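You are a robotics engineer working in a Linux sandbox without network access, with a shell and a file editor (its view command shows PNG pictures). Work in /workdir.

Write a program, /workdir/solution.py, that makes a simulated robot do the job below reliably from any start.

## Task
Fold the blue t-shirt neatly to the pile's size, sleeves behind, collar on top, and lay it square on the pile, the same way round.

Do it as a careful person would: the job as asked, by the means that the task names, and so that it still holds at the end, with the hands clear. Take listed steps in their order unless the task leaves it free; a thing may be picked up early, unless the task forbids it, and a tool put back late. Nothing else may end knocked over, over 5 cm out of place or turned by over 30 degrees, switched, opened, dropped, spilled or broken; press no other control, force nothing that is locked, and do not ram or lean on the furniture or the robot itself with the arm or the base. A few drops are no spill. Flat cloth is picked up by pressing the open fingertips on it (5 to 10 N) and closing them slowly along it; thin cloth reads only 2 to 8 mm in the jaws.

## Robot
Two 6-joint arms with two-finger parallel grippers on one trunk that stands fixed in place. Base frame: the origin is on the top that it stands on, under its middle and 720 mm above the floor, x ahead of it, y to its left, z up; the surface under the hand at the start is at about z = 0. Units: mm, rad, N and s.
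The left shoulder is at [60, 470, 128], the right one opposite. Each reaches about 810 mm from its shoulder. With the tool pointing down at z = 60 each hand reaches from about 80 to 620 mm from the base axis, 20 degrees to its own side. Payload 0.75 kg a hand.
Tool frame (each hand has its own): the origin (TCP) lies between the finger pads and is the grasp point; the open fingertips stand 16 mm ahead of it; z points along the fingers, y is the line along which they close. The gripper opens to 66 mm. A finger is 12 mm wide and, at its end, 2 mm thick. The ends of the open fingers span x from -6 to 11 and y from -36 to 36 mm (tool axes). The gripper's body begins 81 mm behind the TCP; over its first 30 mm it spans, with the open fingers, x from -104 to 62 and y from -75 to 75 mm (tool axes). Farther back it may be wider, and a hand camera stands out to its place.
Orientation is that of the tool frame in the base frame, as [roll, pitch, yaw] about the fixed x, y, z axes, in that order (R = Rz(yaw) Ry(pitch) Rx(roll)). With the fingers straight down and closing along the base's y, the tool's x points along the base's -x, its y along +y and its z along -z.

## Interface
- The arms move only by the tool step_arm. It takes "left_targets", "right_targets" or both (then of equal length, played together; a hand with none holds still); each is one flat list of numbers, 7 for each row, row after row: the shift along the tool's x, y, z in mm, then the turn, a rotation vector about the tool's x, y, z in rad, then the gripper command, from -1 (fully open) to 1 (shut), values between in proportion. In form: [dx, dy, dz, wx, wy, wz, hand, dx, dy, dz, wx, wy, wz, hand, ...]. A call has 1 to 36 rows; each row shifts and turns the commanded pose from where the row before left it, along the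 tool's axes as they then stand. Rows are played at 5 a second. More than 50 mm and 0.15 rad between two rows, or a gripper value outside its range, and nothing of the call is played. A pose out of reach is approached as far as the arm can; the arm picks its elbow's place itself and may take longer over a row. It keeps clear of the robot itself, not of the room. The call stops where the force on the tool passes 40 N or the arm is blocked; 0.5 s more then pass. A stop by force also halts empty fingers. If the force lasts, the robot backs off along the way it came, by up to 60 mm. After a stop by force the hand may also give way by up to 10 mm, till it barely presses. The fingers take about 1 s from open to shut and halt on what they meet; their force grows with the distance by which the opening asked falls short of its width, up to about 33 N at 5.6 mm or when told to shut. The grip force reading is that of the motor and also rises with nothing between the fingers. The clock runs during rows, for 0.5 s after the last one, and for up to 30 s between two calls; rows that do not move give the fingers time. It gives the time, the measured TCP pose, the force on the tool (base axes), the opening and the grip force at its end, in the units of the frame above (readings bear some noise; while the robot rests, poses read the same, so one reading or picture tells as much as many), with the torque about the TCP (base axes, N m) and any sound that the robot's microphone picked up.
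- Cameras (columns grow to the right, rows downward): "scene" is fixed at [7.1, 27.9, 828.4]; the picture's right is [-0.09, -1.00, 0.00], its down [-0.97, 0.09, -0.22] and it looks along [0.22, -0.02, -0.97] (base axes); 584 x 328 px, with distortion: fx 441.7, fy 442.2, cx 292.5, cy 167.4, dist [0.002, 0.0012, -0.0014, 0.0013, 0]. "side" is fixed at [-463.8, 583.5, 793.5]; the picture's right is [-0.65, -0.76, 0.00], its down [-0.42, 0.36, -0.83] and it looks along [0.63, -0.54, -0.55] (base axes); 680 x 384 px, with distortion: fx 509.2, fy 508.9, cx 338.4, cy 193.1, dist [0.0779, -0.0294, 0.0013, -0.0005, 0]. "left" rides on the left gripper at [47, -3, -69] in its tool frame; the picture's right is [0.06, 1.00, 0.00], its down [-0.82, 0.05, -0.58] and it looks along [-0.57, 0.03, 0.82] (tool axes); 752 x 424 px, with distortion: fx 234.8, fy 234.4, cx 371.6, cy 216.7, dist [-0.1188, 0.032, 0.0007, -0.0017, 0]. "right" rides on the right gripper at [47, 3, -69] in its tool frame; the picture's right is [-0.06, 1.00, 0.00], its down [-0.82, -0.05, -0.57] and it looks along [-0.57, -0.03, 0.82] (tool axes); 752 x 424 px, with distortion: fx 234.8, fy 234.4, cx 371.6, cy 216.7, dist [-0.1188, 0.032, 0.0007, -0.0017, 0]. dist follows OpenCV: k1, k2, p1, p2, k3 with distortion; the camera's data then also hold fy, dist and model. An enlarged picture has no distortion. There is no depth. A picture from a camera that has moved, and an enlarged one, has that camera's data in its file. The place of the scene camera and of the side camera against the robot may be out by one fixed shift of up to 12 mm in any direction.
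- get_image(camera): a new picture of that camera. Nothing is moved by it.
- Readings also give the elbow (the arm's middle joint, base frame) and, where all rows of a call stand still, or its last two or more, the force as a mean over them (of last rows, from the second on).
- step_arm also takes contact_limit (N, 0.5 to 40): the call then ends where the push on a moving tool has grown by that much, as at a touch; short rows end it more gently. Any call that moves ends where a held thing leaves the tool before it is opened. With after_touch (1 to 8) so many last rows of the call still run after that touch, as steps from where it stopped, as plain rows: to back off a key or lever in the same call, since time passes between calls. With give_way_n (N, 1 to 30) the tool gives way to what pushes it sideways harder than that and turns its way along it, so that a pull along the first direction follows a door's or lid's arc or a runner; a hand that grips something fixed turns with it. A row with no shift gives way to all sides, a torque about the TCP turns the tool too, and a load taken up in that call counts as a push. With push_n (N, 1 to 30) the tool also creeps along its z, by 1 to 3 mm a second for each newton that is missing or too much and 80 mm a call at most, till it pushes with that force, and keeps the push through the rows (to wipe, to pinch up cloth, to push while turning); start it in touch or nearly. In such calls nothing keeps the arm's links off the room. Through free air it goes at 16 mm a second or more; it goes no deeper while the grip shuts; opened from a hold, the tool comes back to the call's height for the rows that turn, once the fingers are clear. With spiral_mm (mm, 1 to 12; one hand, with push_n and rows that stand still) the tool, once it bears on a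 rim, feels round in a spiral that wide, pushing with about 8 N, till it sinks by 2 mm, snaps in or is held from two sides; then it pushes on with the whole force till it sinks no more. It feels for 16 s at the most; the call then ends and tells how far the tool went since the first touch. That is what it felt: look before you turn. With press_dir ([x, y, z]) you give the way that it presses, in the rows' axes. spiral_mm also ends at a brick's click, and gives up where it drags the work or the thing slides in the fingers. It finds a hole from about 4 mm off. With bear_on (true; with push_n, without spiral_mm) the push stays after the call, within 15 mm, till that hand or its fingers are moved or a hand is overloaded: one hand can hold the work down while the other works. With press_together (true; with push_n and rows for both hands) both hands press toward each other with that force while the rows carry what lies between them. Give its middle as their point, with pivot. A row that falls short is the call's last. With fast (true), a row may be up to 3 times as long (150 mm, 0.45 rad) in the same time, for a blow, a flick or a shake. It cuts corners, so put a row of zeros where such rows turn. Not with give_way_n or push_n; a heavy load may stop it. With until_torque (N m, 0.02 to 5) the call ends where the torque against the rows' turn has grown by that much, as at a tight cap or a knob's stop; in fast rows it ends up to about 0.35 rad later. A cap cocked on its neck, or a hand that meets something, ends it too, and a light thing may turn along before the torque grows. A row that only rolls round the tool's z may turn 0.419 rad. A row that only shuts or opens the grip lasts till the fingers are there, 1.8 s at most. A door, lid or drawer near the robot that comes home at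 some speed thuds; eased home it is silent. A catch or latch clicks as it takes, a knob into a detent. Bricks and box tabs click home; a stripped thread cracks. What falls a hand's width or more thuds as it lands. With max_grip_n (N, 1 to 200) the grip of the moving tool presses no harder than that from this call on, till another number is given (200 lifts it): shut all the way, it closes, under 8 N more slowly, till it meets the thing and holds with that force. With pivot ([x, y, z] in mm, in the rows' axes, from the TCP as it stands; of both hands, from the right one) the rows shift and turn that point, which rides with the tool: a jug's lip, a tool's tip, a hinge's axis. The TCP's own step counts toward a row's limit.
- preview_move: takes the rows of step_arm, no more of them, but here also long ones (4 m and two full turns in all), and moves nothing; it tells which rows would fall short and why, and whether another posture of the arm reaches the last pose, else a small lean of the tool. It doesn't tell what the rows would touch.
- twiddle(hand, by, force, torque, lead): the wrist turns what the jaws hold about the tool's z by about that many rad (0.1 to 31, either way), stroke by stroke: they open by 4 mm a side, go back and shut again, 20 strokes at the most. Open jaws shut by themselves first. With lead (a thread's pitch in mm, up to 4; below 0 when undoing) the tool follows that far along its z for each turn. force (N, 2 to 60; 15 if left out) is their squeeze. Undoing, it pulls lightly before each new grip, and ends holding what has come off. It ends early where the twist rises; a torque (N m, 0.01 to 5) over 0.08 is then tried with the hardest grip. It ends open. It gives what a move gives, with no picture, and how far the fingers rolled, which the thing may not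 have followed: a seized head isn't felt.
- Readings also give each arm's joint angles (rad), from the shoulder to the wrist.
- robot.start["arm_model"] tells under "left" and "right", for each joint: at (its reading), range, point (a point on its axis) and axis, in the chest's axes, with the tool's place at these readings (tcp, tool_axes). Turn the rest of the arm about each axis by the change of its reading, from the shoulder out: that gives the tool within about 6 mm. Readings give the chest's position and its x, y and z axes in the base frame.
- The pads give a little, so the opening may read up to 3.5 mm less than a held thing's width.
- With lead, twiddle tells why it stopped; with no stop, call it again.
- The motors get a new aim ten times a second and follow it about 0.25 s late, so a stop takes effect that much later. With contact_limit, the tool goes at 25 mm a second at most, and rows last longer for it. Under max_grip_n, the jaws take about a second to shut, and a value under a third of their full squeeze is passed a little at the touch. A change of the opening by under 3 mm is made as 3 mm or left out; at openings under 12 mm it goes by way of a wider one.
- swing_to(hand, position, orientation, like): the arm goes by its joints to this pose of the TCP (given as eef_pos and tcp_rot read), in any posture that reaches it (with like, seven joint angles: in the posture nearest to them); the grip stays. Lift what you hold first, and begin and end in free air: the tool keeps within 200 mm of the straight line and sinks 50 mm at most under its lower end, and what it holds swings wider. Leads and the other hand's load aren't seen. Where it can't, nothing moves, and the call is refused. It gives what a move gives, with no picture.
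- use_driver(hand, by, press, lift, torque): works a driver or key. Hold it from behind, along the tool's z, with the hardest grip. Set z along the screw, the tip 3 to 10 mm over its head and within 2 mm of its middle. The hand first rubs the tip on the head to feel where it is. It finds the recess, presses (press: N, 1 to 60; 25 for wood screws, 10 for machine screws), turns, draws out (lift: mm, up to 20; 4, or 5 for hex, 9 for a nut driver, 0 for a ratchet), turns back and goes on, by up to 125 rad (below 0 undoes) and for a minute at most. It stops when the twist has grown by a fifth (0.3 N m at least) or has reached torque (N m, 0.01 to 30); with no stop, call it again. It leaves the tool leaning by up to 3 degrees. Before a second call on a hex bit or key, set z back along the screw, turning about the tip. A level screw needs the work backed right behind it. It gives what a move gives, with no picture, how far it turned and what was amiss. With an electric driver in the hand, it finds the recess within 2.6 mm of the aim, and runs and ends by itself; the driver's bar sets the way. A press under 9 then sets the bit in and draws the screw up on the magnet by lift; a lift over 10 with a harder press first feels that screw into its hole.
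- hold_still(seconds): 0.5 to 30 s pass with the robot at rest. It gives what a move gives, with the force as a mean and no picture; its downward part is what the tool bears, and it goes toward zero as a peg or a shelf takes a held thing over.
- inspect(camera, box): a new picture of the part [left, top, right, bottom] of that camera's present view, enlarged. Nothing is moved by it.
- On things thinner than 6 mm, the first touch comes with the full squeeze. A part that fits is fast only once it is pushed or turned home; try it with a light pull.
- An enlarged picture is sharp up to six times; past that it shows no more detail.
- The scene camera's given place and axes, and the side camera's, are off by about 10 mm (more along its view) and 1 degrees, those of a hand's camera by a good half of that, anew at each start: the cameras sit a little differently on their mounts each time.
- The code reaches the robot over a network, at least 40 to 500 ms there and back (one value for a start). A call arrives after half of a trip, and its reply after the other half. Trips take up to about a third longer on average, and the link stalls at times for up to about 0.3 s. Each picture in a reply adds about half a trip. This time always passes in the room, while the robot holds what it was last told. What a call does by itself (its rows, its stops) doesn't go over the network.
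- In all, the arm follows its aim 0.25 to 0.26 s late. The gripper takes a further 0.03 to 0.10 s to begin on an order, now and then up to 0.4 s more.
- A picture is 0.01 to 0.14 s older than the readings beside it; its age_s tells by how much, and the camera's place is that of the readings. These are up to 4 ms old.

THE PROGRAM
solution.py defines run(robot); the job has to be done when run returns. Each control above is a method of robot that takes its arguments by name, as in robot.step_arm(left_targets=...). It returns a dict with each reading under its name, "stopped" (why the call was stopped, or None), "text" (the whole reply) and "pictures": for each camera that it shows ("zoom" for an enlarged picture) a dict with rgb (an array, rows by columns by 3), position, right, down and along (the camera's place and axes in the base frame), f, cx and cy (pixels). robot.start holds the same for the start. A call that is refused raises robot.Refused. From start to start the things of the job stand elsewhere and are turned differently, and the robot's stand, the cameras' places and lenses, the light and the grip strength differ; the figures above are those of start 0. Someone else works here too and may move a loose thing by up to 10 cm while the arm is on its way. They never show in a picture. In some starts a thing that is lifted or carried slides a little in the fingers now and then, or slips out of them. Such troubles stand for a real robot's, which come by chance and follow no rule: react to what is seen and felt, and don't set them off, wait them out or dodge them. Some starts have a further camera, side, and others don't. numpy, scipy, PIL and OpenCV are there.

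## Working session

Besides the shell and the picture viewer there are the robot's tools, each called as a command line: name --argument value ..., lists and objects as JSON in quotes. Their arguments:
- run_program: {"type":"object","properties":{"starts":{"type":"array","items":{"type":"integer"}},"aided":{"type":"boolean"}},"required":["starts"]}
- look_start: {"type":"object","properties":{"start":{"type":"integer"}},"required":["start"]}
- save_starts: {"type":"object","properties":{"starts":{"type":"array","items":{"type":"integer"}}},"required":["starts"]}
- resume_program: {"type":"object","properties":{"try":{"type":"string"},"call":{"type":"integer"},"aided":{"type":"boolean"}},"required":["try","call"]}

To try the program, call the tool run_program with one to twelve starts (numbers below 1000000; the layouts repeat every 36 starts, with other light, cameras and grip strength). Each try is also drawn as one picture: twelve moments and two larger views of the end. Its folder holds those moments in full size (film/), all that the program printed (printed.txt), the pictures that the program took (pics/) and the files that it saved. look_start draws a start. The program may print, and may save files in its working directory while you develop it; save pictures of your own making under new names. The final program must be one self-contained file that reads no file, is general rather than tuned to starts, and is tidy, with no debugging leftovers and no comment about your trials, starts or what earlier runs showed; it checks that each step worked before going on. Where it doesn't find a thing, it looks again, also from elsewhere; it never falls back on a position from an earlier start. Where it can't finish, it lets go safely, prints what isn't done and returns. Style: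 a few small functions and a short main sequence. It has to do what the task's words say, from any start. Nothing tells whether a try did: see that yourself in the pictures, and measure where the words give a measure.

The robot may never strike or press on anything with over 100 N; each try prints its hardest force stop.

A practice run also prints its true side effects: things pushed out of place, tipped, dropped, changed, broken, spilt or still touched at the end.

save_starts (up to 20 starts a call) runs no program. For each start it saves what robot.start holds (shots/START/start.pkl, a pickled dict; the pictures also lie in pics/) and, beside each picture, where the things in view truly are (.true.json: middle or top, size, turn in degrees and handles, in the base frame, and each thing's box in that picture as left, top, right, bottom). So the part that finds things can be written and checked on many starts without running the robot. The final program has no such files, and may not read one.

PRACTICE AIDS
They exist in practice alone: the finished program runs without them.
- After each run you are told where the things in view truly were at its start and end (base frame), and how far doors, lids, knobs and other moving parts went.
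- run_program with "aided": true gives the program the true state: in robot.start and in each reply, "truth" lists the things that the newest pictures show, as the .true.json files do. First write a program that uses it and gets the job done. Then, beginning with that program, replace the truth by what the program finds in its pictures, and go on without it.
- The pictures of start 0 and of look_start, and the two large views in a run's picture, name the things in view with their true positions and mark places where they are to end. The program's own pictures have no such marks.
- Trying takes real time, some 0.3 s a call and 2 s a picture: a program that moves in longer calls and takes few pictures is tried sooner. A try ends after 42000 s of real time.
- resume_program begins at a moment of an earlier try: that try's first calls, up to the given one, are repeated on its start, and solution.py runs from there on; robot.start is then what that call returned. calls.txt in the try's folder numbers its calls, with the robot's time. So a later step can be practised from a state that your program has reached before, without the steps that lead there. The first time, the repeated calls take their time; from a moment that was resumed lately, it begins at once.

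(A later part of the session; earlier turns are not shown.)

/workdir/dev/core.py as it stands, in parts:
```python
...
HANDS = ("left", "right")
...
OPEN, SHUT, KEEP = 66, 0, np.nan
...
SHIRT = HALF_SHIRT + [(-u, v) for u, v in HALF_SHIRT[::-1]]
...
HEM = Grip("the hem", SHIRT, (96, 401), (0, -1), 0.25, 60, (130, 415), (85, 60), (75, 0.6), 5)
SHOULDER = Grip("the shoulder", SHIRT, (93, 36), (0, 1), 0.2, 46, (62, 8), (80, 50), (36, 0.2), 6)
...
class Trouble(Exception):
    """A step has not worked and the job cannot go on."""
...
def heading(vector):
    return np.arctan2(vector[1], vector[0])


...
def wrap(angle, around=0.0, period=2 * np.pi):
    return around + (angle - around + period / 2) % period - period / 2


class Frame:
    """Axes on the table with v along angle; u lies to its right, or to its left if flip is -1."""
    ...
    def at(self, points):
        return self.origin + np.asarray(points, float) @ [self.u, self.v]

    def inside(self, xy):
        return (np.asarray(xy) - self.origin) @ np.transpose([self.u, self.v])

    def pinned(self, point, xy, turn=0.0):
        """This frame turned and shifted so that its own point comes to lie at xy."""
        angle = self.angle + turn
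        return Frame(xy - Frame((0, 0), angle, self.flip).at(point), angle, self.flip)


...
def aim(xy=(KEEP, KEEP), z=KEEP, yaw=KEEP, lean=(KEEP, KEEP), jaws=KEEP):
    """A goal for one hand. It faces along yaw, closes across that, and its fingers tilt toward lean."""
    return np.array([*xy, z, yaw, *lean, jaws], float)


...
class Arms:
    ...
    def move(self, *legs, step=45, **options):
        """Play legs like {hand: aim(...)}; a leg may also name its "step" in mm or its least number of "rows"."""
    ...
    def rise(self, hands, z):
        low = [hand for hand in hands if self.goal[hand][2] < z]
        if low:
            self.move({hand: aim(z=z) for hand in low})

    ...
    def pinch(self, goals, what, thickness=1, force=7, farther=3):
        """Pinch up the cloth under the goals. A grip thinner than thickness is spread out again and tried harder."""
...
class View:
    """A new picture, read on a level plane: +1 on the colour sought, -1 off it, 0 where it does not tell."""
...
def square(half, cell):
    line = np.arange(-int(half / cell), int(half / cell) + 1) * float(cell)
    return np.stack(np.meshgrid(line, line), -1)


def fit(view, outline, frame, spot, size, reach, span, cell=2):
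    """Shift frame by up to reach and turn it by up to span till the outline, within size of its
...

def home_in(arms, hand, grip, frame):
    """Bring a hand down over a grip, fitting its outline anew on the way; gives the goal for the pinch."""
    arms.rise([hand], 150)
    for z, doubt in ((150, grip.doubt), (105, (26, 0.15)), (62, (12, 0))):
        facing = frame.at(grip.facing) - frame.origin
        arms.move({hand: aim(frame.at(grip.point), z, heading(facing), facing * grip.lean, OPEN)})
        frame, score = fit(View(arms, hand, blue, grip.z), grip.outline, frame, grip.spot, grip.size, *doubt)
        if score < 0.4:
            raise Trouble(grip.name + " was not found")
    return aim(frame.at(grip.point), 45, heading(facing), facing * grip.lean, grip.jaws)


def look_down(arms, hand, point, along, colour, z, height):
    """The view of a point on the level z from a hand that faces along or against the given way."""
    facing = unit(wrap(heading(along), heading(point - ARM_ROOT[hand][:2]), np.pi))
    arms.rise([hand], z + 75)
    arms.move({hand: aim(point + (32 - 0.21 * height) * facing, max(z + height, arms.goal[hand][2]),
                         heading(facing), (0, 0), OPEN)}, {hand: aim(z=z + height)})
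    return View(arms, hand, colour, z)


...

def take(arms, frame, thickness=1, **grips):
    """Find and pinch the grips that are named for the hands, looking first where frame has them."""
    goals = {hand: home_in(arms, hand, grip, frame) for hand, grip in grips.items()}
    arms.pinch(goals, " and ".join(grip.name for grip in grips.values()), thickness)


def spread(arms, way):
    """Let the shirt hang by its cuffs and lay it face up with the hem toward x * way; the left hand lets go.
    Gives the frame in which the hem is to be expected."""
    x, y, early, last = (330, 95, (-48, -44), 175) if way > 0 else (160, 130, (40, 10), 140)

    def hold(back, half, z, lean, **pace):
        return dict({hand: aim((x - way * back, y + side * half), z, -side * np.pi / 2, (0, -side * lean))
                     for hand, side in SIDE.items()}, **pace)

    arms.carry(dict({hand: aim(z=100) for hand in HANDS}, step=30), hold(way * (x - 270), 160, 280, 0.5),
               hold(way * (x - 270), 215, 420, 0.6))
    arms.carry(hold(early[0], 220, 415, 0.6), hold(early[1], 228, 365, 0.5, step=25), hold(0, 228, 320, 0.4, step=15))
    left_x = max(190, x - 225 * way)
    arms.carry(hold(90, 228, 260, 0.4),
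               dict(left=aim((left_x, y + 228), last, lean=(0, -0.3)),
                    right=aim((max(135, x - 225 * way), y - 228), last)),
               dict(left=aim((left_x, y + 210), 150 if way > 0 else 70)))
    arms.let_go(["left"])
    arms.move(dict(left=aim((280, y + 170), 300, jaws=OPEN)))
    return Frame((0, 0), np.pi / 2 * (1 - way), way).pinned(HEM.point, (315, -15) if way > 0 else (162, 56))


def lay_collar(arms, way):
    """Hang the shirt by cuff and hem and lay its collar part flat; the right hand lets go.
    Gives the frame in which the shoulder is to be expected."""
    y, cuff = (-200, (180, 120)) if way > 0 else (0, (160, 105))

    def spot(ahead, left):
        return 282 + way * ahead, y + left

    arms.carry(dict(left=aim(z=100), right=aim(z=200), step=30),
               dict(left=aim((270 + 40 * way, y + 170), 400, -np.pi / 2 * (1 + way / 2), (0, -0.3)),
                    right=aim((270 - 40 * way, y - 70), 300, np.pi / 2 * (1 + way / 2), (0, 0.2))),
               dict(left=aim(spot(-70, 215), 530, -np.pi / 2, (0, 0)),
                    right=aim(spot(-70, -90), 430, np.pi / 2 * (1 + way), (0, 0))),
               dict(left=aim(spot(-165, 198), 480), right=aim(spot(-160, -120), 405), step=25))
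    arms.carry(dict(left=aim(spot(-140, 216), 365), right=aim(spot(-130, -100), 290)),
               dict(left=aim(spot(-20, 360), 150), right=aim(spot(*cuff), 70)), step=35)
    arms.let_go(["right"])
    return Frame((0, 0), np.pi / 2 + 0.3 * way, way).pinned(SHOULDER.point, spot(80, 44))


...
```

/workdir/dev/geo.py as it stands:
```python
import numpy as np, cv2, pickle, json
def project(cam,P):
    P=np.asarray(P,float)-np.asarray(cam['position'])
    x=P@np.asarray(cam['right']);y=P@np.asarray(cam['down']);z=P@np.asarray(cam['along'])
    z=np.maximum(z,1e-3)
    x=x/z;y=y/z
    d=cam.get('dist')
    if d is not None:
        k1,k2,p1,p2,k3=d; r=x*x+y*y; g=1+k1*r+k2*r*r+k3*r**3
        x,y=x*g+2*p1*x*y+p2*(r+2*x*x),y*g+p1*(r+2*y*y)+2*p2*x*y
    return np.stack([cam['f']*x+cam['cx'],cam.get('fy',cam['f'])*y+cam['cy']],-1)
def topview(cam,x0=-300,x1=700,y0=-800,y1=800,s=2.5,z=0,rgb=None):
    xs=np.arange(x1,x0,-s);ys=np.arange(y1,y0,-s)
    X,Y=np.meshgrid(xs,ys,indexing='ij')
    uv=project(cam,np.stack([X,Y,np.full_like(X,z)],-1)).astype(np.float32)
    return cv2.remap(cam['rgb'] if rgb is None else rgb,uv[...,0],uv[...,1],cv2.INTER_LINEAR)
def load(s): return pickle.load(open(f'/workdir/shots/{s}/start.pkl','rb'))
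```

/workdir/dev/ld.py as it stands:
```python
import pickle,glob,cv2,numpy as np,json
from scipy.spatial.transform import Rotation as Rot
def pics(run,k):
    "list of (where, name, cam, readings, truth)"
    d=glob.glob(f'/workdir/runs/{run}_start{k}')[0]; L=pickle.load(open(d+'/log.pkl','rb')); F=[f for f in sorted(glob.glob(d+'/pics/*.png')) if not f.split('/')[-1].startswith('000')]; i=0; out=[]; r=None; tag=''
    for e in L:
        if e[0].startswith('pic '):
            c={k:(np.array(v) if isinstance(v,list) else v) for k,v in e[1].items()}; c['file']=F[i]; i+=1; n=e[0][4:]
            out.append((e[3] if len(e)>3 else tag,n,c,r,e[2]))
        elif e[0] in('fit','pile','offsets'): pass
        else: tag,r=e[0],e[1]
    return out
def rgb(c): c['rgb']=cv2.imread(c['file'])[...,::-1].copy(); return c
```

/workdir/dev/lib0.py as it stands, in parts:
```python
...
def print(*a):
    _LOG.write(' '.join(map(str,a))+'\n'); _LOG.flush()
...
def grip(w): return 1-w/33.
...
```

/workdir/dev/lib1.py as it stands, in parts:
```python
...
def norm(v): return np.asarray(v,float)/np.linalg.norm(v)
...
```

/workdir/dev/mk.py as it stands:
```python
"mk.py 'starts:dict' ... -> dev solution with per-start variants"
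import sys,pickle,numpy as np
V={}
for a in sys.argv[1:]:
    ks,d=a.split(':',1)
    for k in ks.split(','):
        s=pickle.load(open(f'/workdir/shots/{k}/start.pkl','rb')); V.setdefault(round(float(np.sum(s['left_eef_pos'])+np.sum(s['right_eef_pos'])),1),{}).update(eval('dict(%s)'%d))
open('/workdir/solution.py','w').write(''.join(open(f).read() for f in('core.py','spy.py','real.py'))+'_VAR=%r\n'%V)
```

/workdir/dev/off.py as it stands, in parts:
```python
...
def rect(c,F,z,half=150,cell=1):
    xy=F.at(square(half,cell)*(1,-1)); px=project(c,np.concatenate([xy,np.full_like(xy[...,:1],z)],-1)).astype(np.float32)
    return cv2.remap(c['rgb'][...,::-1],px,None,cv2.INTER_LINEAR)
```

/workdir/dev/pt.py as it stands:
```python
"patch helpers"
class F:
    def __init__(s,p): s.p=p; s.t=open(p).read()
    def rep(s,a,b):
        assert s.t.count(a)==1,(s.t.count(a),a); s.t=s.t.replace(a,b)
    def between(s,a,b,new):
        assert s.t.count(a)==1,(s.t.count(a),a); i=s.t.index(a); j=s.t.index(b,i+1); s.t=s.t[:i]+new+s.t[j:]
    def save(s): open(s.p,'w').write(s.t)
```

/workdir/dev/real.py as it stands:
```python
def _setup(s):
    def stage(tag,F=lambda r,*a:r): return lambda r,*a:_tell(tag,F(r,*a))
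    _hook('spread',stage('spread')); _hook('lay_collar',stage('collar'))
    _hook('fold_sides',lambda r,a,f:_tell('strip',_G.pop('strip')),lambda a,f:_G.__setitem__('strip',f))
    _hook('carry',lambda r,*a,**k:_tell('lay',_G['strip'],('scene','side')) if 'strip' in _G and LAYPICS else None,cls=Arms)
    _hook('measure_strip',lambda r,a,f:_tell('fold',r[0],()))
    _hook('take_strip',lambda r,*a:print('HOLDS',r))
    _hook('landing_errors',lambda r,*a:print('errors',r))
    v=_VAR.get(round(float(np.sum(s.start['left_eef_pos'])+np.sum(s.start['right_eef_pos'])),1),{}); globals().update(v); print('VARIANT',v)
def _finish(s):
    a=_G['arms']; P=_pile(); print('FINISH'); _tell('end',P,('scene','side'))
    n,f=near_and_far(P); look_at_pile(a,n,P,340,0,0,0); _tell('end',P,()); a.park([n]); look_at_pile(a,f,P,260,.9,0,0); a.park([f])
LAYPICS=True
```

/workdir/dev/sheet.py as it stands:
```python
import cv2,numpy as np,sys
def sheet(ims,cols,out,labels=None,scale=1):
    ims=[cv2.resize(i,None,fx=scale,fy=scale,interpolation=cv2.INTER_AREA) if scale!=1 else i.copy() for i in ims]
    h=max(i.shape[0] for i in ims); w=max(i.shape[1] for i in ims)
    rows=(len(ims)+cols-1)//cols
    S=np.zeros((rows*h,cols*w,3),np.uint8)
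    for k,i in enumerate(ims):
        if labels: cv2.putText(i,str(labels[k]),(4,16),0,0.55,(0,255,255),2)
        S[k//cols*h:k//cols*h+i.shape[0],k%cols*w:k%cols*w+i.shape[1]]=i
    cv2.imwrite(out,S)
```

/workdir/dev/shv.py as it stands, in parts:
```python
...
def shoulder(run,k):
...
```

View /workdir/view/a.png

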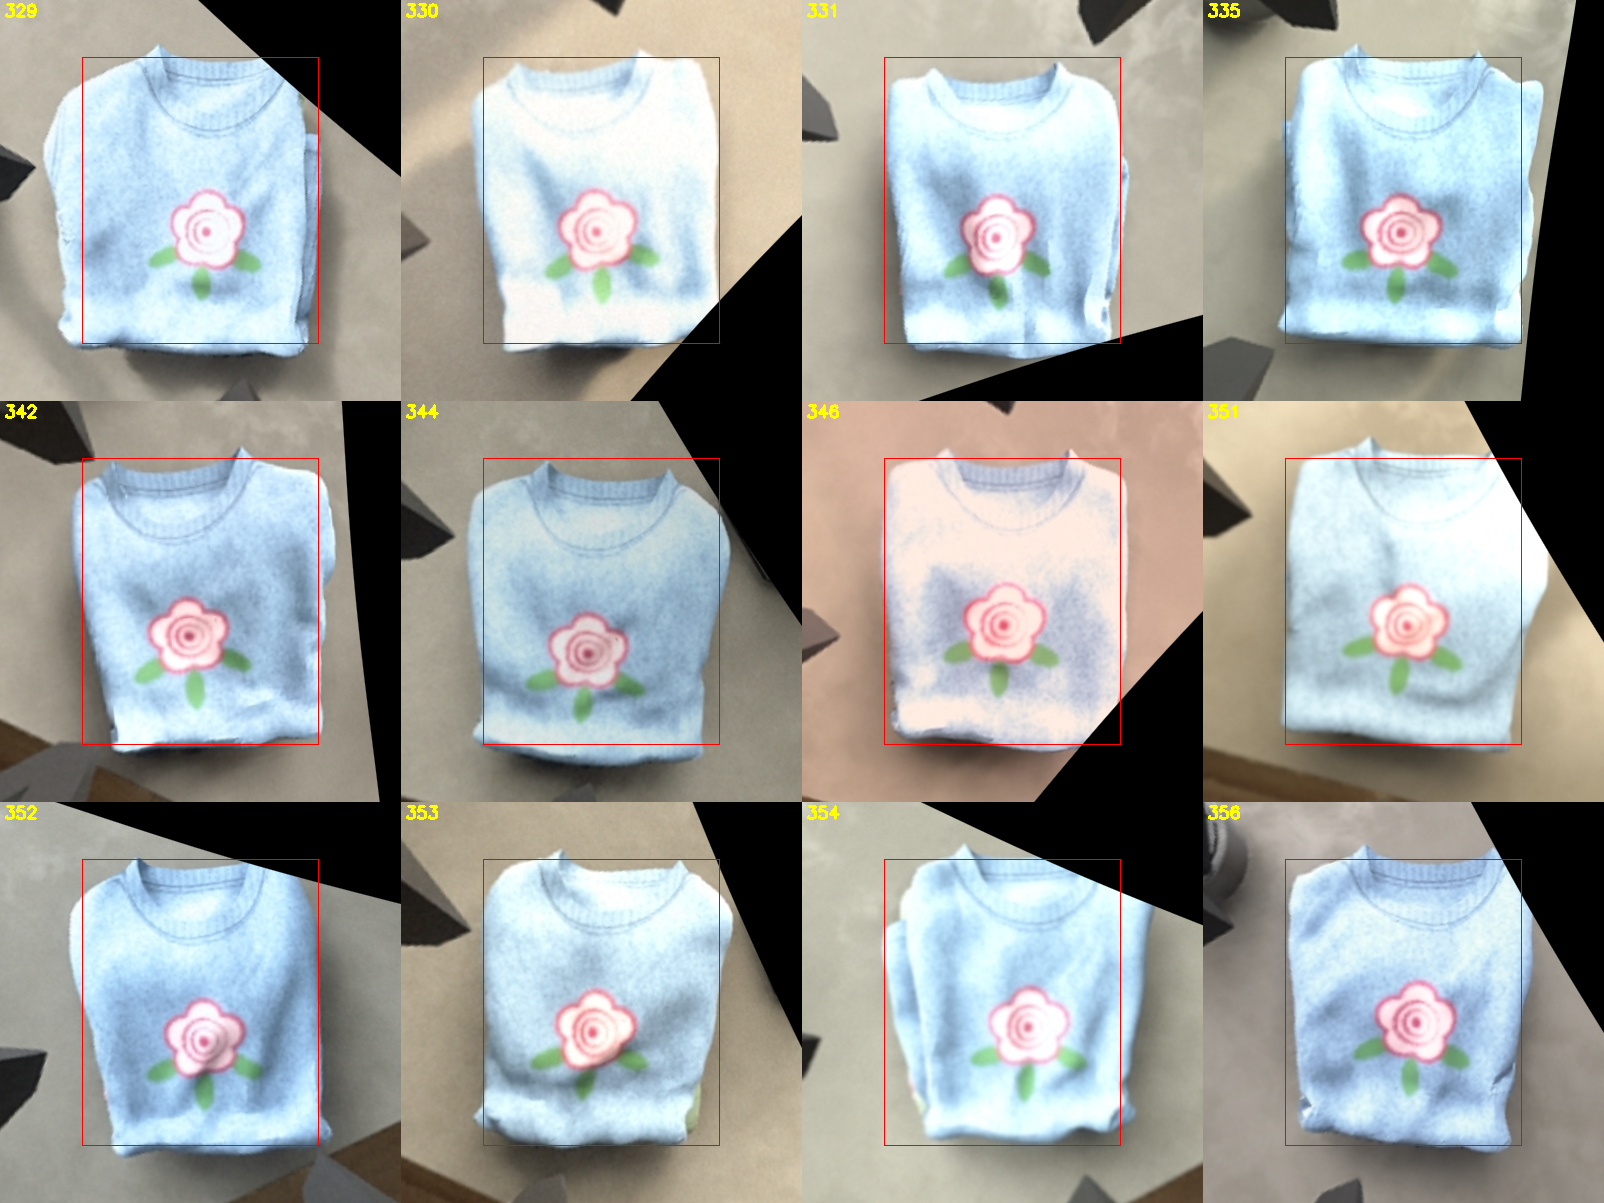

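```bash
cd /workdir/dev; sed -n '/TRUTH spread/,/TRUTH strip/p' ../runs/041_start329/log.txt | grep -v "open_jaws" | cut -c1-175 | head -64; cat sh.py; cat shv.py; python3 shv.py 041:329 041:356 041:351 041:354
```

```text
  TRUTH spread [[163, 419, 2], [-130, 404, 8], [-210, 268, 43], [205, 223, 158], [2, 201, 38]] top 175.0 corners [[174, 423], [-130, 404], [-197, 247], [233, 217]]
54 take.home_in wall 71 clock 93.3 
    l cmd [322. -15. 150.] off [2.6 0.3 1.2] rot [ 0.7 -0.2  0.3] tilt 11 cross 4 F [-10.8, 18.7, -4.0] w 66.1 gf 0
    FIT 0.93 moved [22.3 -7. ] turn 3
56 take.home_in wall 28 clock 95.2 
    l cmd [313. -38. 104.] off [-2.4  2.1  3. ] rot [ 0.5  0.2 -0.6] tilt 12 cross 4 F [-7.6, 13.5, -1.2] w 66.1 gf 0
    FIT 0.92 moved [-0. -0.] turn 0
58 take.home_in wall 24 clock 96.8 
    l cmd [313. -38.  61.] off [-1.9  1.4  5. ] rot [-0.3 -0.   0.4] tilt 13 cross 1 F [2.2, -4.8, 5.4] w 66.1 gf 0
    FIT 0.89 moved [-2.  0.] turn 0
60 take.pinch wall 33 clock 98.9 
    l cmd [312. -33.  39.] off [0.1 3.1 0.1] rot [ 0.5  0.3 -0.4] tilt 14 cross -2 F [-2.3, 2.5, 4.4] w 60.0 gf 0
61 take.pinch wall 30 clock 100.5 
    l cmd [312. -32.  17.] off [ 1.9 -0.7  7.6] rot [-0.4 -0.1  0.6] tilt 13 cross -1 F [2.2, -3.7, 4.2] w 60.0 gf 0
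62 take.pinch.press_and_shut wall 86 clock 104.8 
    l cmd [312. -32.  17.] off [ 0.5 -3.5 -1.1] rot [-1.4 -0.3 -0.5] tilt 13 cross -0 F [1.7, -3.0, 10.5] w 3.5 gf 33
63 lay_collar wall 130 clock 111.4 
    l cmd [123.  -2. 479.] off [-2.4  2.9 -4.8] rot [ 0.1 -0.7 -0.5] tilt 46 cross 5 F [-0.4, 5.4, -8.5] w 3.5 gf 34
    r cmd [ 123. -319.  404.] off [-2.7  3.1  2.3] rot [ 0.  -0.3 -0.1] tilt 10 cross -9 F [2.6, 7.6, 10.9] w 3.5 gf 24
64 lay_collar wall 70 clock 116.1 
    l cmd [268. 164. 155.] off [-0.3 -0.7 -1.9] rot [ 0.4  0.1 -0.3] tilt 2 cross 2 F [8.3, -13.3, 0.7] w 3.5 gf 33
    r cmd [466. -80.  67.] off [-10.9   6.7  -2.2] rot [-0.5  0.6  0.8] tilt 1 cross 1 F [-17.4, -14.9, -2.8] w 3.5 gf 24
    r cmd [466. -80.  67.] off [-10.3   7.2   0.7] rot [-0.5  0.6  0.8] tilt 1 cross 1 F [-18.1, -15.9, -3.5] w 3.5 gf 24
    r cmd [466. -80.  67.] off [-2.2 -0.6  1.6] rot [-0.5  0.5 -0.3] tilt 1 cross 1 F [-13.3, -15.1, -3.2] w 30.4 gf 0
67 lay_collar.let_go wall 17 clock 120.1 
    r cmd [466. -80. 146.] off [ -2.1  -0.1 -15.4] rot [-1.2  1.2  0.3] tilt 1 cross -0 F [10.5, 8.5, -2.8] w 30.4 gf 0
  TRUTH collar [[105, 411, 113], [73, 367, 3], [-164, 203, 2], [216, 122, 2], [5, 25, 2]] top 159.0 corners [[237, 141], [105, 411], [-164, 203], [-49, 19]]
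69 take.home_in.rise wall 12 clock 121.6 
    r cmd [466. -80. 167.] off [ -2.    1.3 -15.2] rot [-1.3  1.   0.4] tilt 3 cross -2 F [15.5, 16.1, 3.1] w 30.4 gf 0
70 take.home_in wall 31 clock 124.4 
    r cmd [ 365. -157.  154.] off [ 0.6  0.9 -9.2] rot [-1.1  0.9  0.5] tilt 11 cross 0 F [11.2, 10.5, 2.3] w 66.1 gf 0
    FIT 0.89 moved [ 2. 22.] turn 0
72 take.home_in wall 14 clock 126.3 
    r cmd [ 359. -134.   98.] off [ 0.2 -0.5  6.3] rot [ 0.6 -0.1 -0. ] tilt 12 cross 0 F [2.0, 1.6, 5.1] w 66.1 gf 0
    FIT 0.68 moved [24.8  9.8] turn 9
74 take.home_in wall 16 clock 128.2 
    r cmd [ 378. -112.   60.] off [-2.5 -3.3  0.1] rot [-0.5  0.1 -0.7] tilt 11 cross -0 F [-9.7, -10.2, 0.7] w 66.1 gf 0
    FIT 0.62 moved [2. 2.] turn 0
76 take.pinch wall 15 clock 130.2 
    r cmd [ 375. -113.   38.] off [-0.   0.3  5.6] rot [0.4 0.  0.1] tilt 12 cross 0 F [2.3, 3.3, 5.3] w 46.1 gf 0
77 take.pinch wall 16 clock 131.8 
    r cmd [ 374. -113.   16.] off [0.8 1.  5.7] rot [0.4 0.1 0.2] tilt 12 cross 0 F [2.3, 2.6, 5.4] w 46.1 gf 0
78 take.pinch.press_and_shut wall 56 clock 135.9 
    r cmd [ 374. -113.   16.] off [2.5 2.4 2.6] rot [ 0.8 -1.  -0.4] tilt 12 cross -1 F [-2.9, -2.7, 9.9] w 3.5 gf 33
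  STRIP at [ 265.8 -364.9]
79 fold_sides wall 48 clock 139.9 
    l cmd [445.  31. 353.] off [-9.7 -4.1  1.1] rot [-0.2  0.9 -1.4] tilt 39 cross 22 F [-5.8, 2.1, -1.8] w 3.5 gf 33
    r cmd [ 404. -346.  359.] off [-5.5  1.8 -4.8] rot [0.8 0.1 0.6] tilt 10 cross 0 F [-10.8, -1.9, -12.5] w 3.2 gf 33
  TRUTH lay [[159, 417, 322], [145, 430, 128], [95, 126, 14], [154, 68, 239], [120, 4, 241]] top 363.0 corners [[155, 429], [115, 420], [110, -8], [126, -2]]
82 fold_sides wall 19 clock 143.4 
    l cmd [339.  41. 287.] off [-4.2 -3.3  3.9] rot [-1.2 -0.1 -1.2] tilt 12 cross 3 F [2.2, -4.7, 4.8] w 3.5 gf 33
    r cmd [ 298. -335.  294.] off [-1.7  1.5  0.4] rot [0.6 0.2 0.7] tilt 10 cross -0 F [7.9, 6.0, 7.7] w 3.2 gf 33
  TRUTH lay [[53, 421, 255], [27, 427, 55], [86, 114, 1], [49, 68, 178], [18, 2, 181]] top 296.0 corners [[54, 422], [14, 429], [6, -8], [28, -5]]
85 fold_sides wall 21 clock 146.6 
    l cmd [208.  54. 182.] off [-2.4 -2.7 -6.5] rot [ 0.7  0.2 -0.6] tilt 9 cross 1 F [5.2, -17.1, 2.5] w 3.5 gf 33
    r cmd [ 168. -321.  180.] off [-1.7  0.6  0.9] rot [ 0.3 -0.6  0.2] tilt 10 cross -1 F [5.6, 6.5, 5.6] w 3.2 gf 33
  TRUTH lay [[-80, 421, 140], [-49, 426, 2], [81, 115, 1], [-80, 67, 66], [-107, 1, 70]] top 182.0 corners [[-37, 427], [-111, 433], [-123, -8], [74, 105]]
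errors {'right': np.float64(3.0), 'left': np.float64(-8.0)}
90 fold_sides wall 26 clock 151.3 
    l cmd [338.  42.  84.] off [-4.6 -1.6  0.7] rot [-0.1 -0.3 -0.5] tilt 28 cross -28 F [-14.2, 13.6, -1.5] w 3.5 gf 33
    r cmd [ 316. -337.   84.] off [-4.8  2.4 -0.3] rot [ 0.5 -0.6  0.1] tilt 29 cross 28 F [-9.6, 0.2, -1.3] w 3.2 gf 33
  TRUTH lay [[32, 423, 42], [-47, 426, 2], [80, 115, 1], [-27, 67, 13], [-39, 1, 14]] top 93.0 corners [[37, 424], [-115, 422], [-90, -7], [42, 9]]
93 fold_sides wall 27 clock 154.2 
    l cmd [382.  38.  23.] off [-7.1 -3.9  1.2] rot [-0.2  0.1 -0.7] tilt 29 cross -28 F [-19.1, 15.8, 0.2] w 3.5 gf 33
from off import *
import re
# where the shoulder was really pinched (distance to the neck mark) vs. the neck's place in the strip
R=[]
for run in sys.argv[1:]:
  for d in sorted(glob.glob(f'/workdir/runs/{run}_*'),key=lambda d:int(d.split('start')[-1])):
    k=d.split('start')[-1]; L=pickle.load(open(d+'/log.pkl','rb')); T=open(d+'/log.txt').read()
    def tr(tag):
        m=re.findall(r'TRUTH %s (\[\[.*?\]\]) top ([\d.]+) corners (.*)'%tag,T); return (np.array(eval(m[0][0])),np.array(eval(m[0][2]))) if m else None
    if not tr('fold'): continue
    O=[e[1] for e in L if e[0]=='offsets'][0]
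    iF=[i for i,e in enumerate(L) if e[0].startswith('fold_sides')][0]
    ip=[i for i,e in enumerate(L[:iF]) if e[0].endswith('press_and_shut')][-1]
    fit_=[e for e in L[:ip] if e[0]=='fit'][-1]; F=Frame(*fit_[1:4])
    t=[x for e in L[:ip] if e[0].startswith('pic') and e[2] for x in e[2] if 'blue' in x['name']][-1]
    r=L[ip][1]; p,Rr=displaced('right',(np.array(r['right_eef_pos']),Rotation.from_euler('xyz',r['right_tcp_rot'])),O['right']); tip=p+Rr.apply((0,0,14))
    w=[int(float(x)) for x in re.findall(r'WIDTH ([\d.]+)',T)]; er=re.findall(r"errors \{'right': (?:np.float64\()?([-\d.]+)\)?, 'left': (?:np.float64\()?([-\d.]+)",T)
    A=F.flip>0; s=tr('strip'); lays=[np.array(eval(x)) for x in re.findall(r'TRUTH lay (\[\[.*?\]\])',T)]
    row=(A,*F.inside(t['neck'][:2]),*F.inside(tip[:2]),np.linalg.norm(tip[:2]-t['neck'][:2]),fit_[4]*100,r['right_gripper_width']*10,float(er[0][0]),w[1],s[0][4,0],tr('fold')[0][4,0],*F.origin,np.degrees(F.angle))
    R.append(row); print(run,k.rjust(3),'L%2d'%(int(k)%36),'BA'[int(A)],'neck in fit %3d %3d tip %3d %3d dist %3d score %d w %d | err %3d width %3d neck in plan %3d in strip %3d | at %d %d %d'%row[1:])
R=np.array(R,float)
for A in(0,1): print('BA'[A],R[R[:,0]==A].mean(0),'\n sd',R[R[:,0]==A].std(0))
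from off import *
# the three shoulder views with the fitted outline and the true neck
def shoulder(run,k):
    d=f'/workdir/runs/{run}_start{k}'; L=pickle.load(open(d+'/log.pkl','rb')); P=pics(run,k); S=Still(); S.offsets=[e[1] for e in L if e[0]=='offsets'][0]
    iF=[i for i,p in enumerate(P) if 'fold_sides' in p[0]][0]; idx=[i for i in range(iF) if 'home_in' in P[i][0] and P[i][1]=='right'][-3:]
    for p in P[:idx[0]]:
        if p[1]=='right': S.cam=rgb(p[2]); S.readings=p[3]; S.mounts['right']+=mount_error(S.cam,S.read_pose('right'),S.opening('right'))
    V=[S.view(P[i],blue,6) for i in idx]
    jF=[i for i,e in enumerate(L) if e[0].startswith('fold_sides')][0]; F=[Frame(*e[1:4]) for e in L[:jF] if e[0]=='fit'][-3:]
    t=[x for x in P[idx[-1]][4] if 'blue' in x['name']][-1]
    return V,F,np.array(t['neck'])
if __name__=='__main__':
    I=[]
    for a in sys.argv[1:]:
        V,F,n=shoulder(*a.split(':')); G=Frame(F[-1].at((50,30)),F[-1].angle,F[-1].flip)
        for v,f in list(zip(V,F))[::2]:
            im=rect(v.camera,G,6,130,.65).copy(); px=lambda xy:np.int32((G.inside(xy)*(1,-1)+130)/.65)
            cv2.polylines(im,[px(f.at(SHIRT))],True,(0,0,255),1); cv2.circle(im,tuple(px(n[:2]).tolist()),3,(0,255,0),-1); cv2.circle(im,tuple(px(f.at(SHOULDER.point)).tolist()),3,(0,0,255),-1)
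            im=im[::-1].copy(); cv2.putText(im,a,(3,16),0,.6,(0,255,255),2); I.append(im)
    h=len(I)//4+(len(I)%4>0); I+=[I[0]*0]*(4*h-len(I)); cv2.imwrite('../view/a.png',np.vstack([np.hstack(I[4*i:4*i+4]) for i in range(h)]))
```

View /workdir/view/a.png

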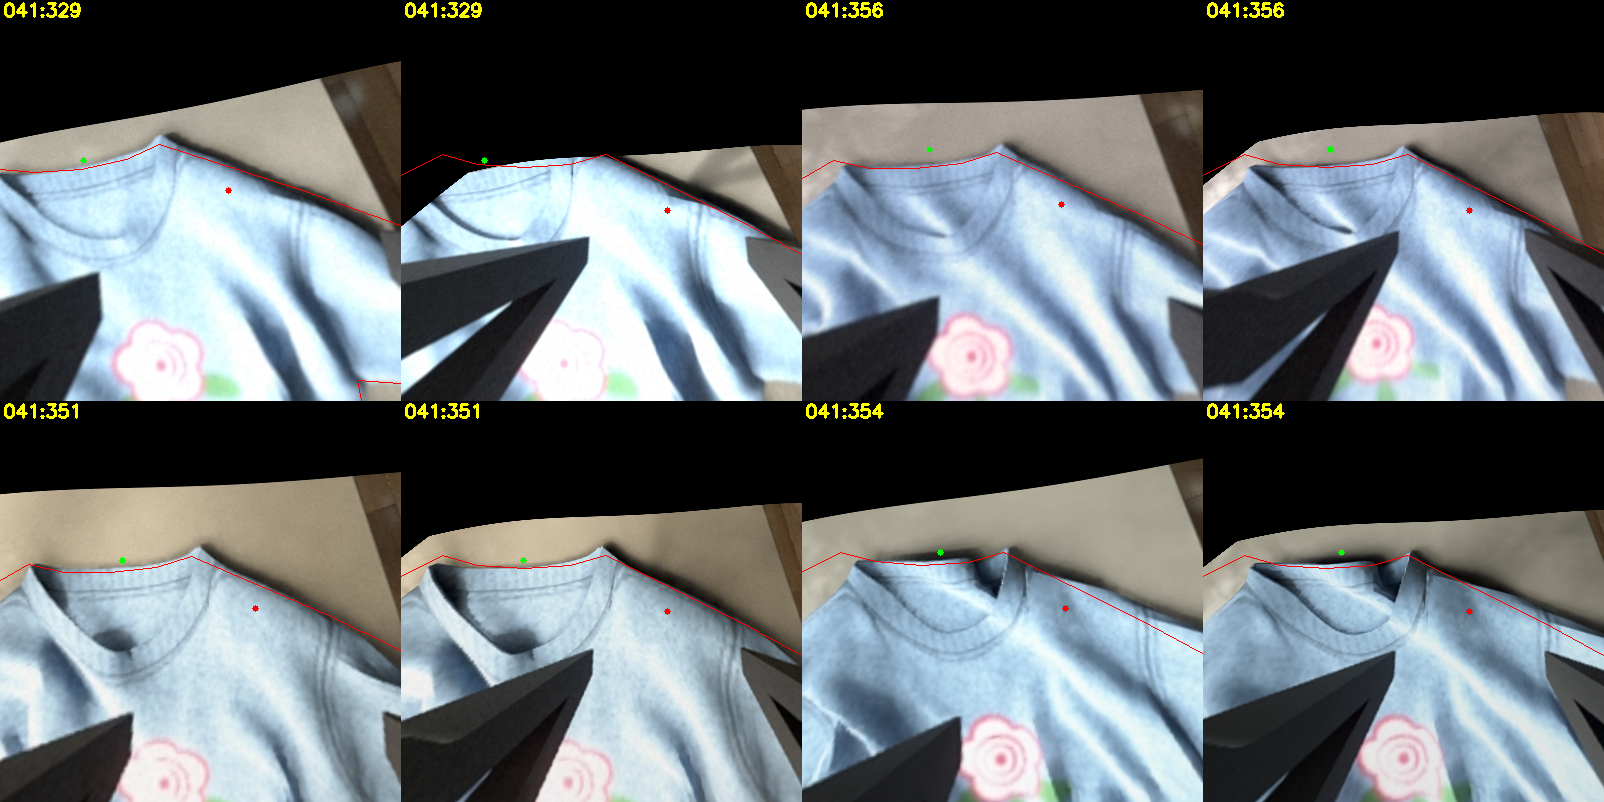

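```bash
cd /workdir/dev; cat > shv2.py <<'EOF'
from shv import *
I=[]
for a in sys.argv[1:]:
    V,F,n=shoulder(*a.split(':')); G=Frame(F[0].at((50,30)),F[0].angle,F[0].flip); row=[]
    for v,f in zip(V,F):
        e=v(G.at(square(130,.65)*(1,-1))); im=rect(v.camera,G,6,130,.65).astype(float); im[...,1]+=40*e; im=np.uint8(np.clip(im,0,255)); px=lambda xy:np.int32((G.inside(xy)*(1,-1)+130)/.65)
        cv2.polylines(im,[px(f.at(SHIRT))],True,(0,0,255),1); row.append(im[::-1][:300])
    raw=cv2.resize(V[1].picture['rgb'][...,::-1],(532,300)); I.append(np.hstack(row+[raw]))
cv2.imwrite('../view/a.png',np.vstack(I))
EOF
python3 shv2.py 041:329 041:356 039:257; for d in ../runs/0{35,36,39,40,41}_*; do echo -n "${d#../runs/} "; sed -n '/TRUTH collar/,/STRIP at/p' $d/log.txt | grep FIT | sed 's/  */ /g; s/FIT//; s/moved//' | tr '\n' '|'; echo; done | awk -F'|' '{print}' | sort -t'|' -k2 | head -14
```

```text
041_start329   0.89  [ 2. 22.] turn 0|  0.68  [24.8 9.8] turn 9|  0.62  [2. 2.] turn 0|
040_start306   0.90  [17.9 21.9] turn 6|  0.74  [15.3 7.6] turn 6|  0.71  [4. 0.] turn 0|
039_start272   0.94  [-6. 34.] turn 0|  0.80  [5.7 6.3] turn 3|  0.73  [ 2. -0.] turn 0|
039_start279   0.78  [-30.2 41. ] turn -9|  0.82  [23.3 8.4] turn 6|  0.75  [2. 2.] turn 0|
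040_start315   0.92  [ 8.9 31. ] turn 6|  0.83  [-2. 0.1] turn -3|  0.88  [ 2. -0.] turn 0|
040_start317   0.90  [-8.2 36.5] turn -3|  0.83  [4. 2.] turn 0|  0.83  [-2. -0.] turn 0|
036_start227   0.88  [ 4. 36.] turn 0|  0.83  [6. 4.] turn 0|  0.79  [-0. 0.] turn 0|
035_start153   0.92  [-0. 18.] turn 0|  0.85  [2. 2.] turn 0|  0.85  [ 2. -0.] turn 0|
039_start282   0.93  [-6. 22.] turn 0|  0.85  [2. 4.] turn 0|  0.83  [ 2. -0.] turn 0|
035_start134   0.92  [ 8.4 16.9] turn 6|  0.86  [-2. 0.1] turn -3|  0.86  [-2. 0.] turn 0|
041_start354   0.88  [-6. 19.5] turn 6|  0.86  [0. 0.] turn 0|  0.87  [2. 2.] turn 0|
040_start319   0.92  [-0.7 14. ] turn 3|  0.87  [2. 2.] turn 0|  0.85  [ 2. -0.] turn 0|
040_start318   0.91  [10.7 13.1] turn 6|  0.87  [5.9 2.3] turn 3|  0.86  [-2. 0.] turn 0|
036_start243   0.92  [-6.3 34.4] turn -3|  0.87  [7.8 4.4] turn 3|  0.84  [ 2. -0.] turn 0|
```

View /workdir/view/a.png

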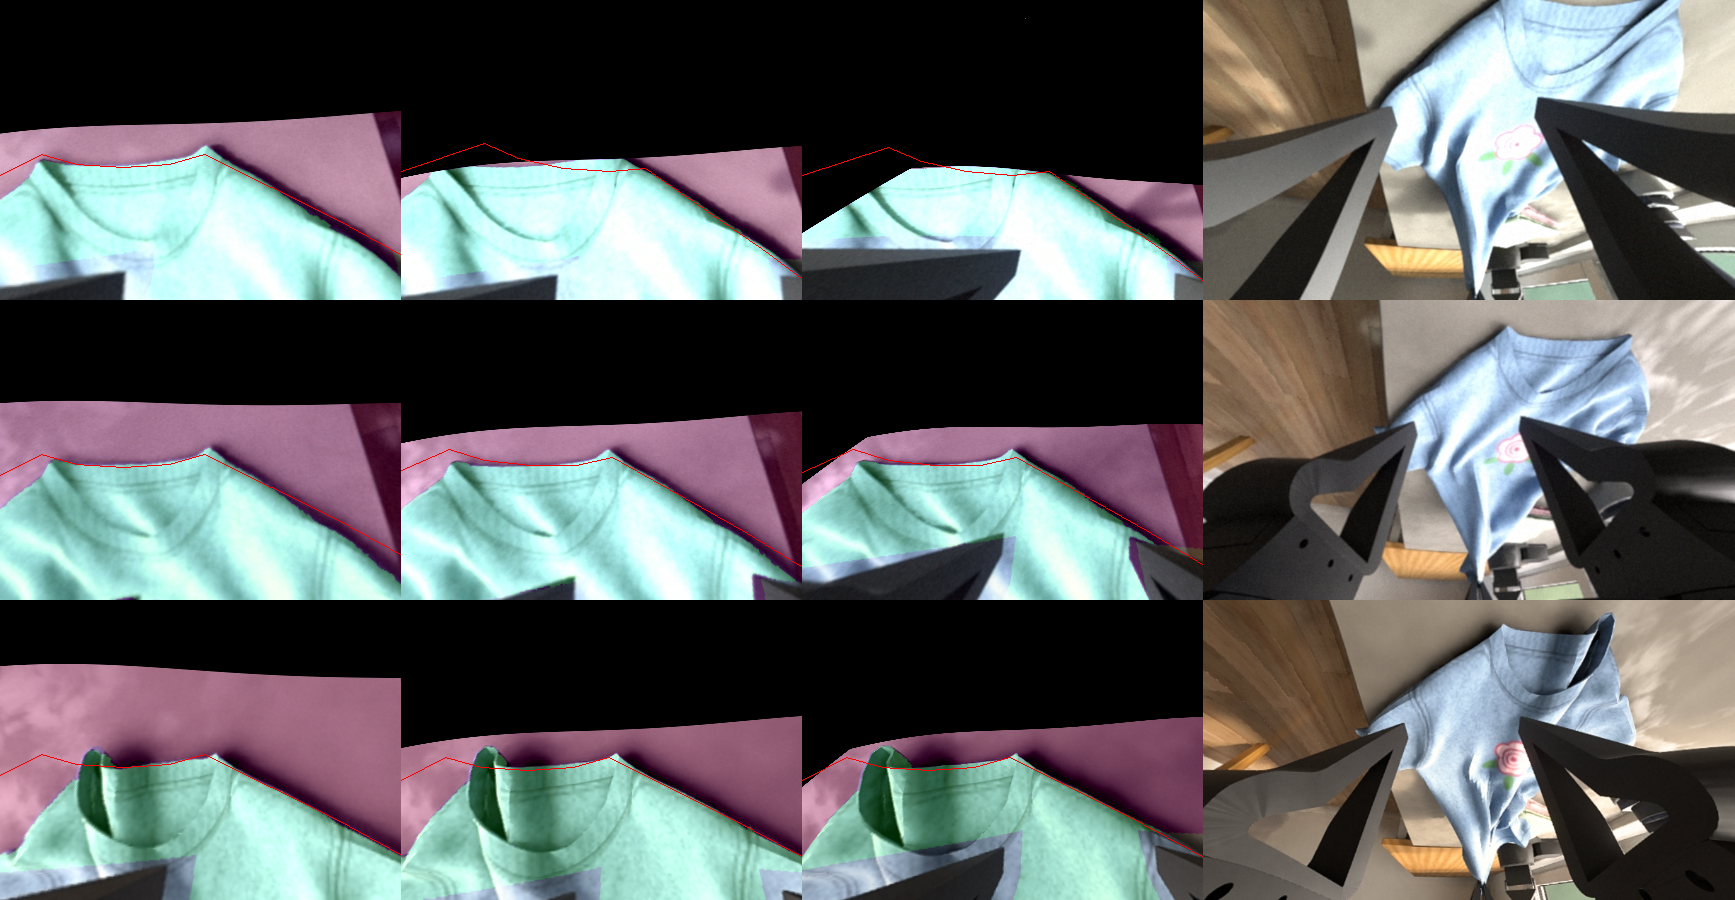

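```bash
cd /workdir/dev; cat > gs.py <<'EOF'
from off import *
import re
R={0:[],1:[]}; Fs=[]
for run in sys.argv[1:]:
  for d in sorted(glob.glob(f'/workdir/runs/{run}_*')):
    k=d.split('start')[-1]; L=pickle.load(open(d+'/log.pkl','rb'))
    for h in HANDS:
        c=[e[1] for e in L if e[0]=='pic '+h][0]; r=[e[1] for e in L if e[0]=='park'][0]; Rr=Rotation.from_euler('xyz',r[h+'_tcp_rot'])
        y=cv2.undistortPoints(np.float64([[[c['cx'],0]]]),np.array([[c['f'],0,c['cx']],[0,c['fy'],c['cy']],[0,0,1]]),np.array(c['dist']))[0,0,1]
        Fs.append((round(c['f']),round(np.degrees(np.arctan(-y)),1),k))
    iF=[i for i,e in enumerate(L) if e[0].startswith('fold_sides')][0]; F=[Frame(*e[1:4]) for e in L[:iF] if e[0]=='fit'][-6:]; way=int(F[0].flip)
    hem0=Frame((0, 0), np.pi / 2 * (1 - way), way).pinned(HEM.point, (315, -15) if way > 0 else (162, 56))
    R[way>0].append([*F[2].at(HEM.point),np.degrees(wrap(F[2].angle-hem0.angle)),*F[5].at(SHOULDER.point),np.degrees(wrap(F[5].angle-np.pi/2-.3*way))])
print(sorted(Fs)[::8],sorted(Fs)[-12:])
for b in(0,1):
    A=np.array(R[b]); print('AB'[b],'hem xy turn, shoulder xy turn'); print(' med',np.median(A,0),'\n min',A.min(0),'\n max',A.max(0))
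print('guess A hem (162,56) shoulder',(282-80,44),' B hem (315,-15) shoulder',(362,-156))
EOF
python3 gs.py 035 036 039 040 041; python3 gs.py 040 041 | tail -5
```

```text
[(235, np.float64(45.5), '126'), (235, np.float64(45.5), '159'), (235, np.float64(45.5), '177'), (235, np.float64(45.5), '222'), (235, np.float64(45.5), '230'), (235, np.float64(45.5), '246'), (235, np.float64(45.5), '255'), (235, np.float64(45.5), '266'), (235, np.float64(45.5), '279'), (235, np.float64(45.5), '292'), (235, np.float64(45.5), '308'), (235, np.float64(45.5), '317'), (235, np.float64(45.5), '329'), (235, np.float64(45.5), '342'), (235, np.float64(45.5), '352')] [(235, np.float64(45.5), '346'), (235, np.float64(45.5), '346'), (235, np.float64(45.5), '351'), (235, np.float64(45.5), '351'), (235, np.float64(45.5), '352'), (235, np.float64(45.5), '352'), (235, np.float64(45.5), '353'), (235, np.float64(45.5), '353'), (235, np.float64(45.5), '354'), (235, np.float64(45.5), '354'), (235, np.float64(45.5), '356'), (235, np.float64(45.5), '356')]
A hem xy turn, shoulder xy turn
 med [173.9  47.1  -7.9 206.1  53.3   5.7] 
 min [169.1  33.4 -13.2 199.8  52.    0. ] 
 max [183.   65.5   2.6 219.   67.6   8.6]
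B hem xy turn, shoulder xy turn
 med [ 310.8  -53.2    2.6  353.  -126.4    1.4] 
 min [ 291.2  -85.9  -13.2  335.5 -144.3   -5.7] 
 max [ 336.5  -13.    13.2  376.9 -112.2   11.5]
guess A hem (162,56) shoulder (202, 44)  B hem (315,-15) shoulder (362, -156)
B hem xy turn, shoulder xy turn
 med [ 311.   -39.     2.6  356.7 -127.5    2.9] 
 min [ 296.2  -63.6   -5.5  340.1 -139.5   -2.9] 
 max [ 336.5  -13.    10.8  376.9 -112.2   11.5]
guess A hem (162,56) shoulder (202, 44)  B hem (315,-15) shoulder (362, -156)
```

```bash
cd /workdir/dev; cat > cm.py <<'EOF'
from off import *
R=[]
for run in sys.argv[1:]:
  for d in sorted(glob.glob(f'/workdir/runs/{run}_*')):
    k=d.split('start')[-1]; P=pics(run,k)
    for h in HANDS[1:]:
        p=[p for p in P if p[1]==h][0]; c=rgb(p[2]); r=p[3]; Rr=Rotation.from_euler('xyz',r[h+'_tcp_rot']).inv(); a=Rr.apply(c['along'])
        R.append((round(np.degrees(np.arctan2(-a[0],a[2])),1),*Rr.apply(np.array(c['position'])-r[h+'_eef_pos']).round().tolist(),int(k),int(k)%36))
for r in sorted(R)[::4]+sorted(R)[-9:]: print(*r)
EOF
python3 cm.py 035 036 039 040 041
```

```text
34.9 47.0 3.0 -68.0 243 27
35.0 45.0 3.0 -64.0 255 3
35.0 47.0 3.0 -68.0 227 11
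35.0 47.0 3.0 -68.0 309 21
35.0 47.0 3.0 -67.0 354 30
35.0 48.0 3.0 -68.0 281 29
35.0 48.0 3.0 -67.0 329 5
35.1 47.0 3.0 -68.0 238 22
35.1 47.0 3.0 -68.0 315 27
35.1 47.0 3.0 -67.0 126 18
35.1 47.0 3.0 -67.0 292 4
35.1 48.0 3.0 -68.0 249 33
35.1 48.0 3.0 -67.0 159 15
35.2 47.0 3.0 -67.0 147 3
35.3 47.0 3.0 -68.0 214 34
35.2 47.0 3.0 -68.0 222 6
35.2 47.0 3.0 -67.0 147 3
35.2 47.0 3.0 -67.0 280 28
35.2 48.0 3.0 -67.0 351 27
35.2 48.0 4.0 -68.0 258 6
35.3 47.0 3.0 -68.0 214 34
35.3 47.0 3.0 -68.0 257 5
35.3 47.0 4.0 -68.0 259 7
35.3 48.0 3.0 -68.0 353 29
```

```bash
cd /workdir/dev; grep MOUNT ../runs/041_start329/log.txt; cat > p16.py <<'EOF'
from pt import F
f=F('core.py')
f.between('def home_in(','def look_down(','''def home_in(arms, hand, grip, frame):
    """Bring a hand down over a grip, fitting its outline anew on the way; gives the goal for the pinch.
    If the outline is lost, the hand starts again from higher up and searches more widely."""
    for highest, first_doubt in ((150, grip.doubt), (240, np.add(grip.doubt, (60, 0.3)))):
        arms.rise([hand], highest)
        for z, doubt in ((highest, first_doubt), (105, (26, 0.15)), (62, (12, 0))):
            facing = frame.at(grip.facing) - frame.origin
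            arms.move({hand: aim(frame.at(grip.spot), z, heading(facing), facing * grip.lean, OPEN)})
            seen, score = fit(View(arms, hand, blue, grip.z), grip.outline, frame, grip.spot, grip.size, *doubt)
            if score < 0.4:
                break
            frame = seen
        else:
            return aim(frame.at(grip.point), 45, heading(facing), facing * grip.lean, grip.jaws)
    raise Trouble(grip.name + " was not found")


''')
f.between('def take(','def spread(','''def take(arms, frame, thickness=1, **grips):
    """Find and pinch the grips that are named for the hands, looking first where frame has them.
    If they do not agree with each other, the shirt has been moved in between and they are sought anew."""
    for _ in range(3):
        goals = {hand: home_in(arms, hand, grip, frame) for hand, grip in grips.items()}
        shifts = [goals[hand][:2] - frame.at(grip.point) for hand, grip in grips.items()]
        if np.linalg.norm(shifts[-1] - shifts[0]) < 45:
            break
        frame = Frame(frame.origin + shifts[-1], frame.angle, frame.flip)
    arms.pinch(goals, " and ".join(grip.name for grip in grips.values()), thickness)


''')
f.rep("(315, -15) if way > 0 else (162, 56))","(311, -40) if way > 0 else (174, 48))")
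f.rep("Frame((0, 0), np.pi / 2 + 0.3 * way, way).pinned(SHOULDER.point, spot(80, 44))","Frame((0, 0), 1.63 + 0.28 * way, way).pinned(SHOULDER.point, spot(75, 63 + 9 * way))")
f.save()
EOF
PYTHONPATH=. python3 p16.py; awk 'length>120' core.py; cp core.py core_v16.py; python3 - <<'EOF'
import glob,re,numpy as np
D=[]
for d in sorted(glob.glob('/workdir/runs/03[4569]_*')+glob.glob('/workdir/runs/04[01]_*')):
    T=open(d+'/log.txt').read(); m=[np.array(x.split(),float) for x in re.findall(r'FIT [\d.]+ moved \[(.*?)\]',T[T.index('PILE near'):])]
    D.append(np.linalg.norm(sum(m[1:4])-sum(m[4:7])))
print(np.sort(D).round()[::6],np.sort(D).round()[-5:])
EOF
python3 mk.py; python3 fake.py 5 2>/dev/null; tail -2 /tmp/log.txt | cut -c1-300; grep "CRASH\|Not done" /tmp/log.txt;  python3 fake.py 6 2>/dev/null; tail -2 /tmp/log.txt | cut -c1-300; grep "CRASH\|Not done" /tmp/log.txt; sed -n '/take.home_in/,+1p' /tmp/log.txt | grep cmd | cut -c1-110 | tail -8
```

```text
  MOUNT [(4, array([-6.2, -0.2,  0.5])), (2, array([-20.4,   0.6,  13.9]))]
[ 0.  2.  4.  4.  5.  6.  7.  8.  8.  9. 10. 13.] [13. 13. 14. 14. 17.]
WARN take.home_in/polel:-37 take.pinch/polel:-42 take.pinch.press_and_shut/polel:-42 spread/polel:-36 lay_collar/baser:-11 lay_on_pile/basel:-63 lay_on_pile/poler:-12
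total wall 7
Not done: the shirt does not lie within 25 mm of the pile's size and edges
WARN spread/basel:-42 lay_on_pile/baser:-27 lay_on_pile.let_go.open_jaws/baser:-27 lay_on_pile.let_go/baser:-26 check_result.park.rise/baser:-25 check_result.park/baser:-35
total wall 7
Not done: the shirt does not lie within 25 mm of the pile's size and edges
    r cmd [275. -27.  56.] off [0.9 0.3 5.7] rot [ 0.4 -0.2  0. ] tilt 17 cross -0 F [-0.2, -0.5, 0.4] w 66.0 
    l cmd [159.  11. 150.] off [-0.9  1.  -5.9] rot [0.4 0.8 0.2] tilt 14 cross 0 F [-0.4, -0.4, 0.4] w 66.0 g
    l cmd [159.  14.  99.] off [0.5 2.5 0.4] rot [0.  0.  0.1] tilt 14 cross 0 F [-0.4, -0.4, 0.4] w 66.0 gf 0
    l cmd [159.  15.  56.] off [ 1.  -0.4  5.6] rot [-0.4 -0.1  0.2] tilt 14 cross -0 F [-0.4, -0.4, 0.4] w 66
    r cmd [121. 106. 169.] off [ -1.    0.2 -13.9] rot [-1.6  0.2  0.1] tilt 9 cross 8 F [-0.2, -0.5, 0.4] w 3
    r cmd [232.  19. 159.] off [  0.7  -2.  -16. ] rot [-2.2  0.2 -0.1] tilt 10 cross -0 F [-0.2, -0.5, 0.4] w
    r cmd [232.  19.  99.] off [-1.2 -0.7 -8.9] rot [-1.2  0.4  0.1] tilt 10 cross 0 F [-0.2, -0.5, 0.4] w 66.
    r cmd [232.  19.  56.] off [-0.7  0.8  6. ] rot [ 0.4 -0.1  0.1] tilt 11 cross -0 F [-0.2, -0.5, 0.4] w 66
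```

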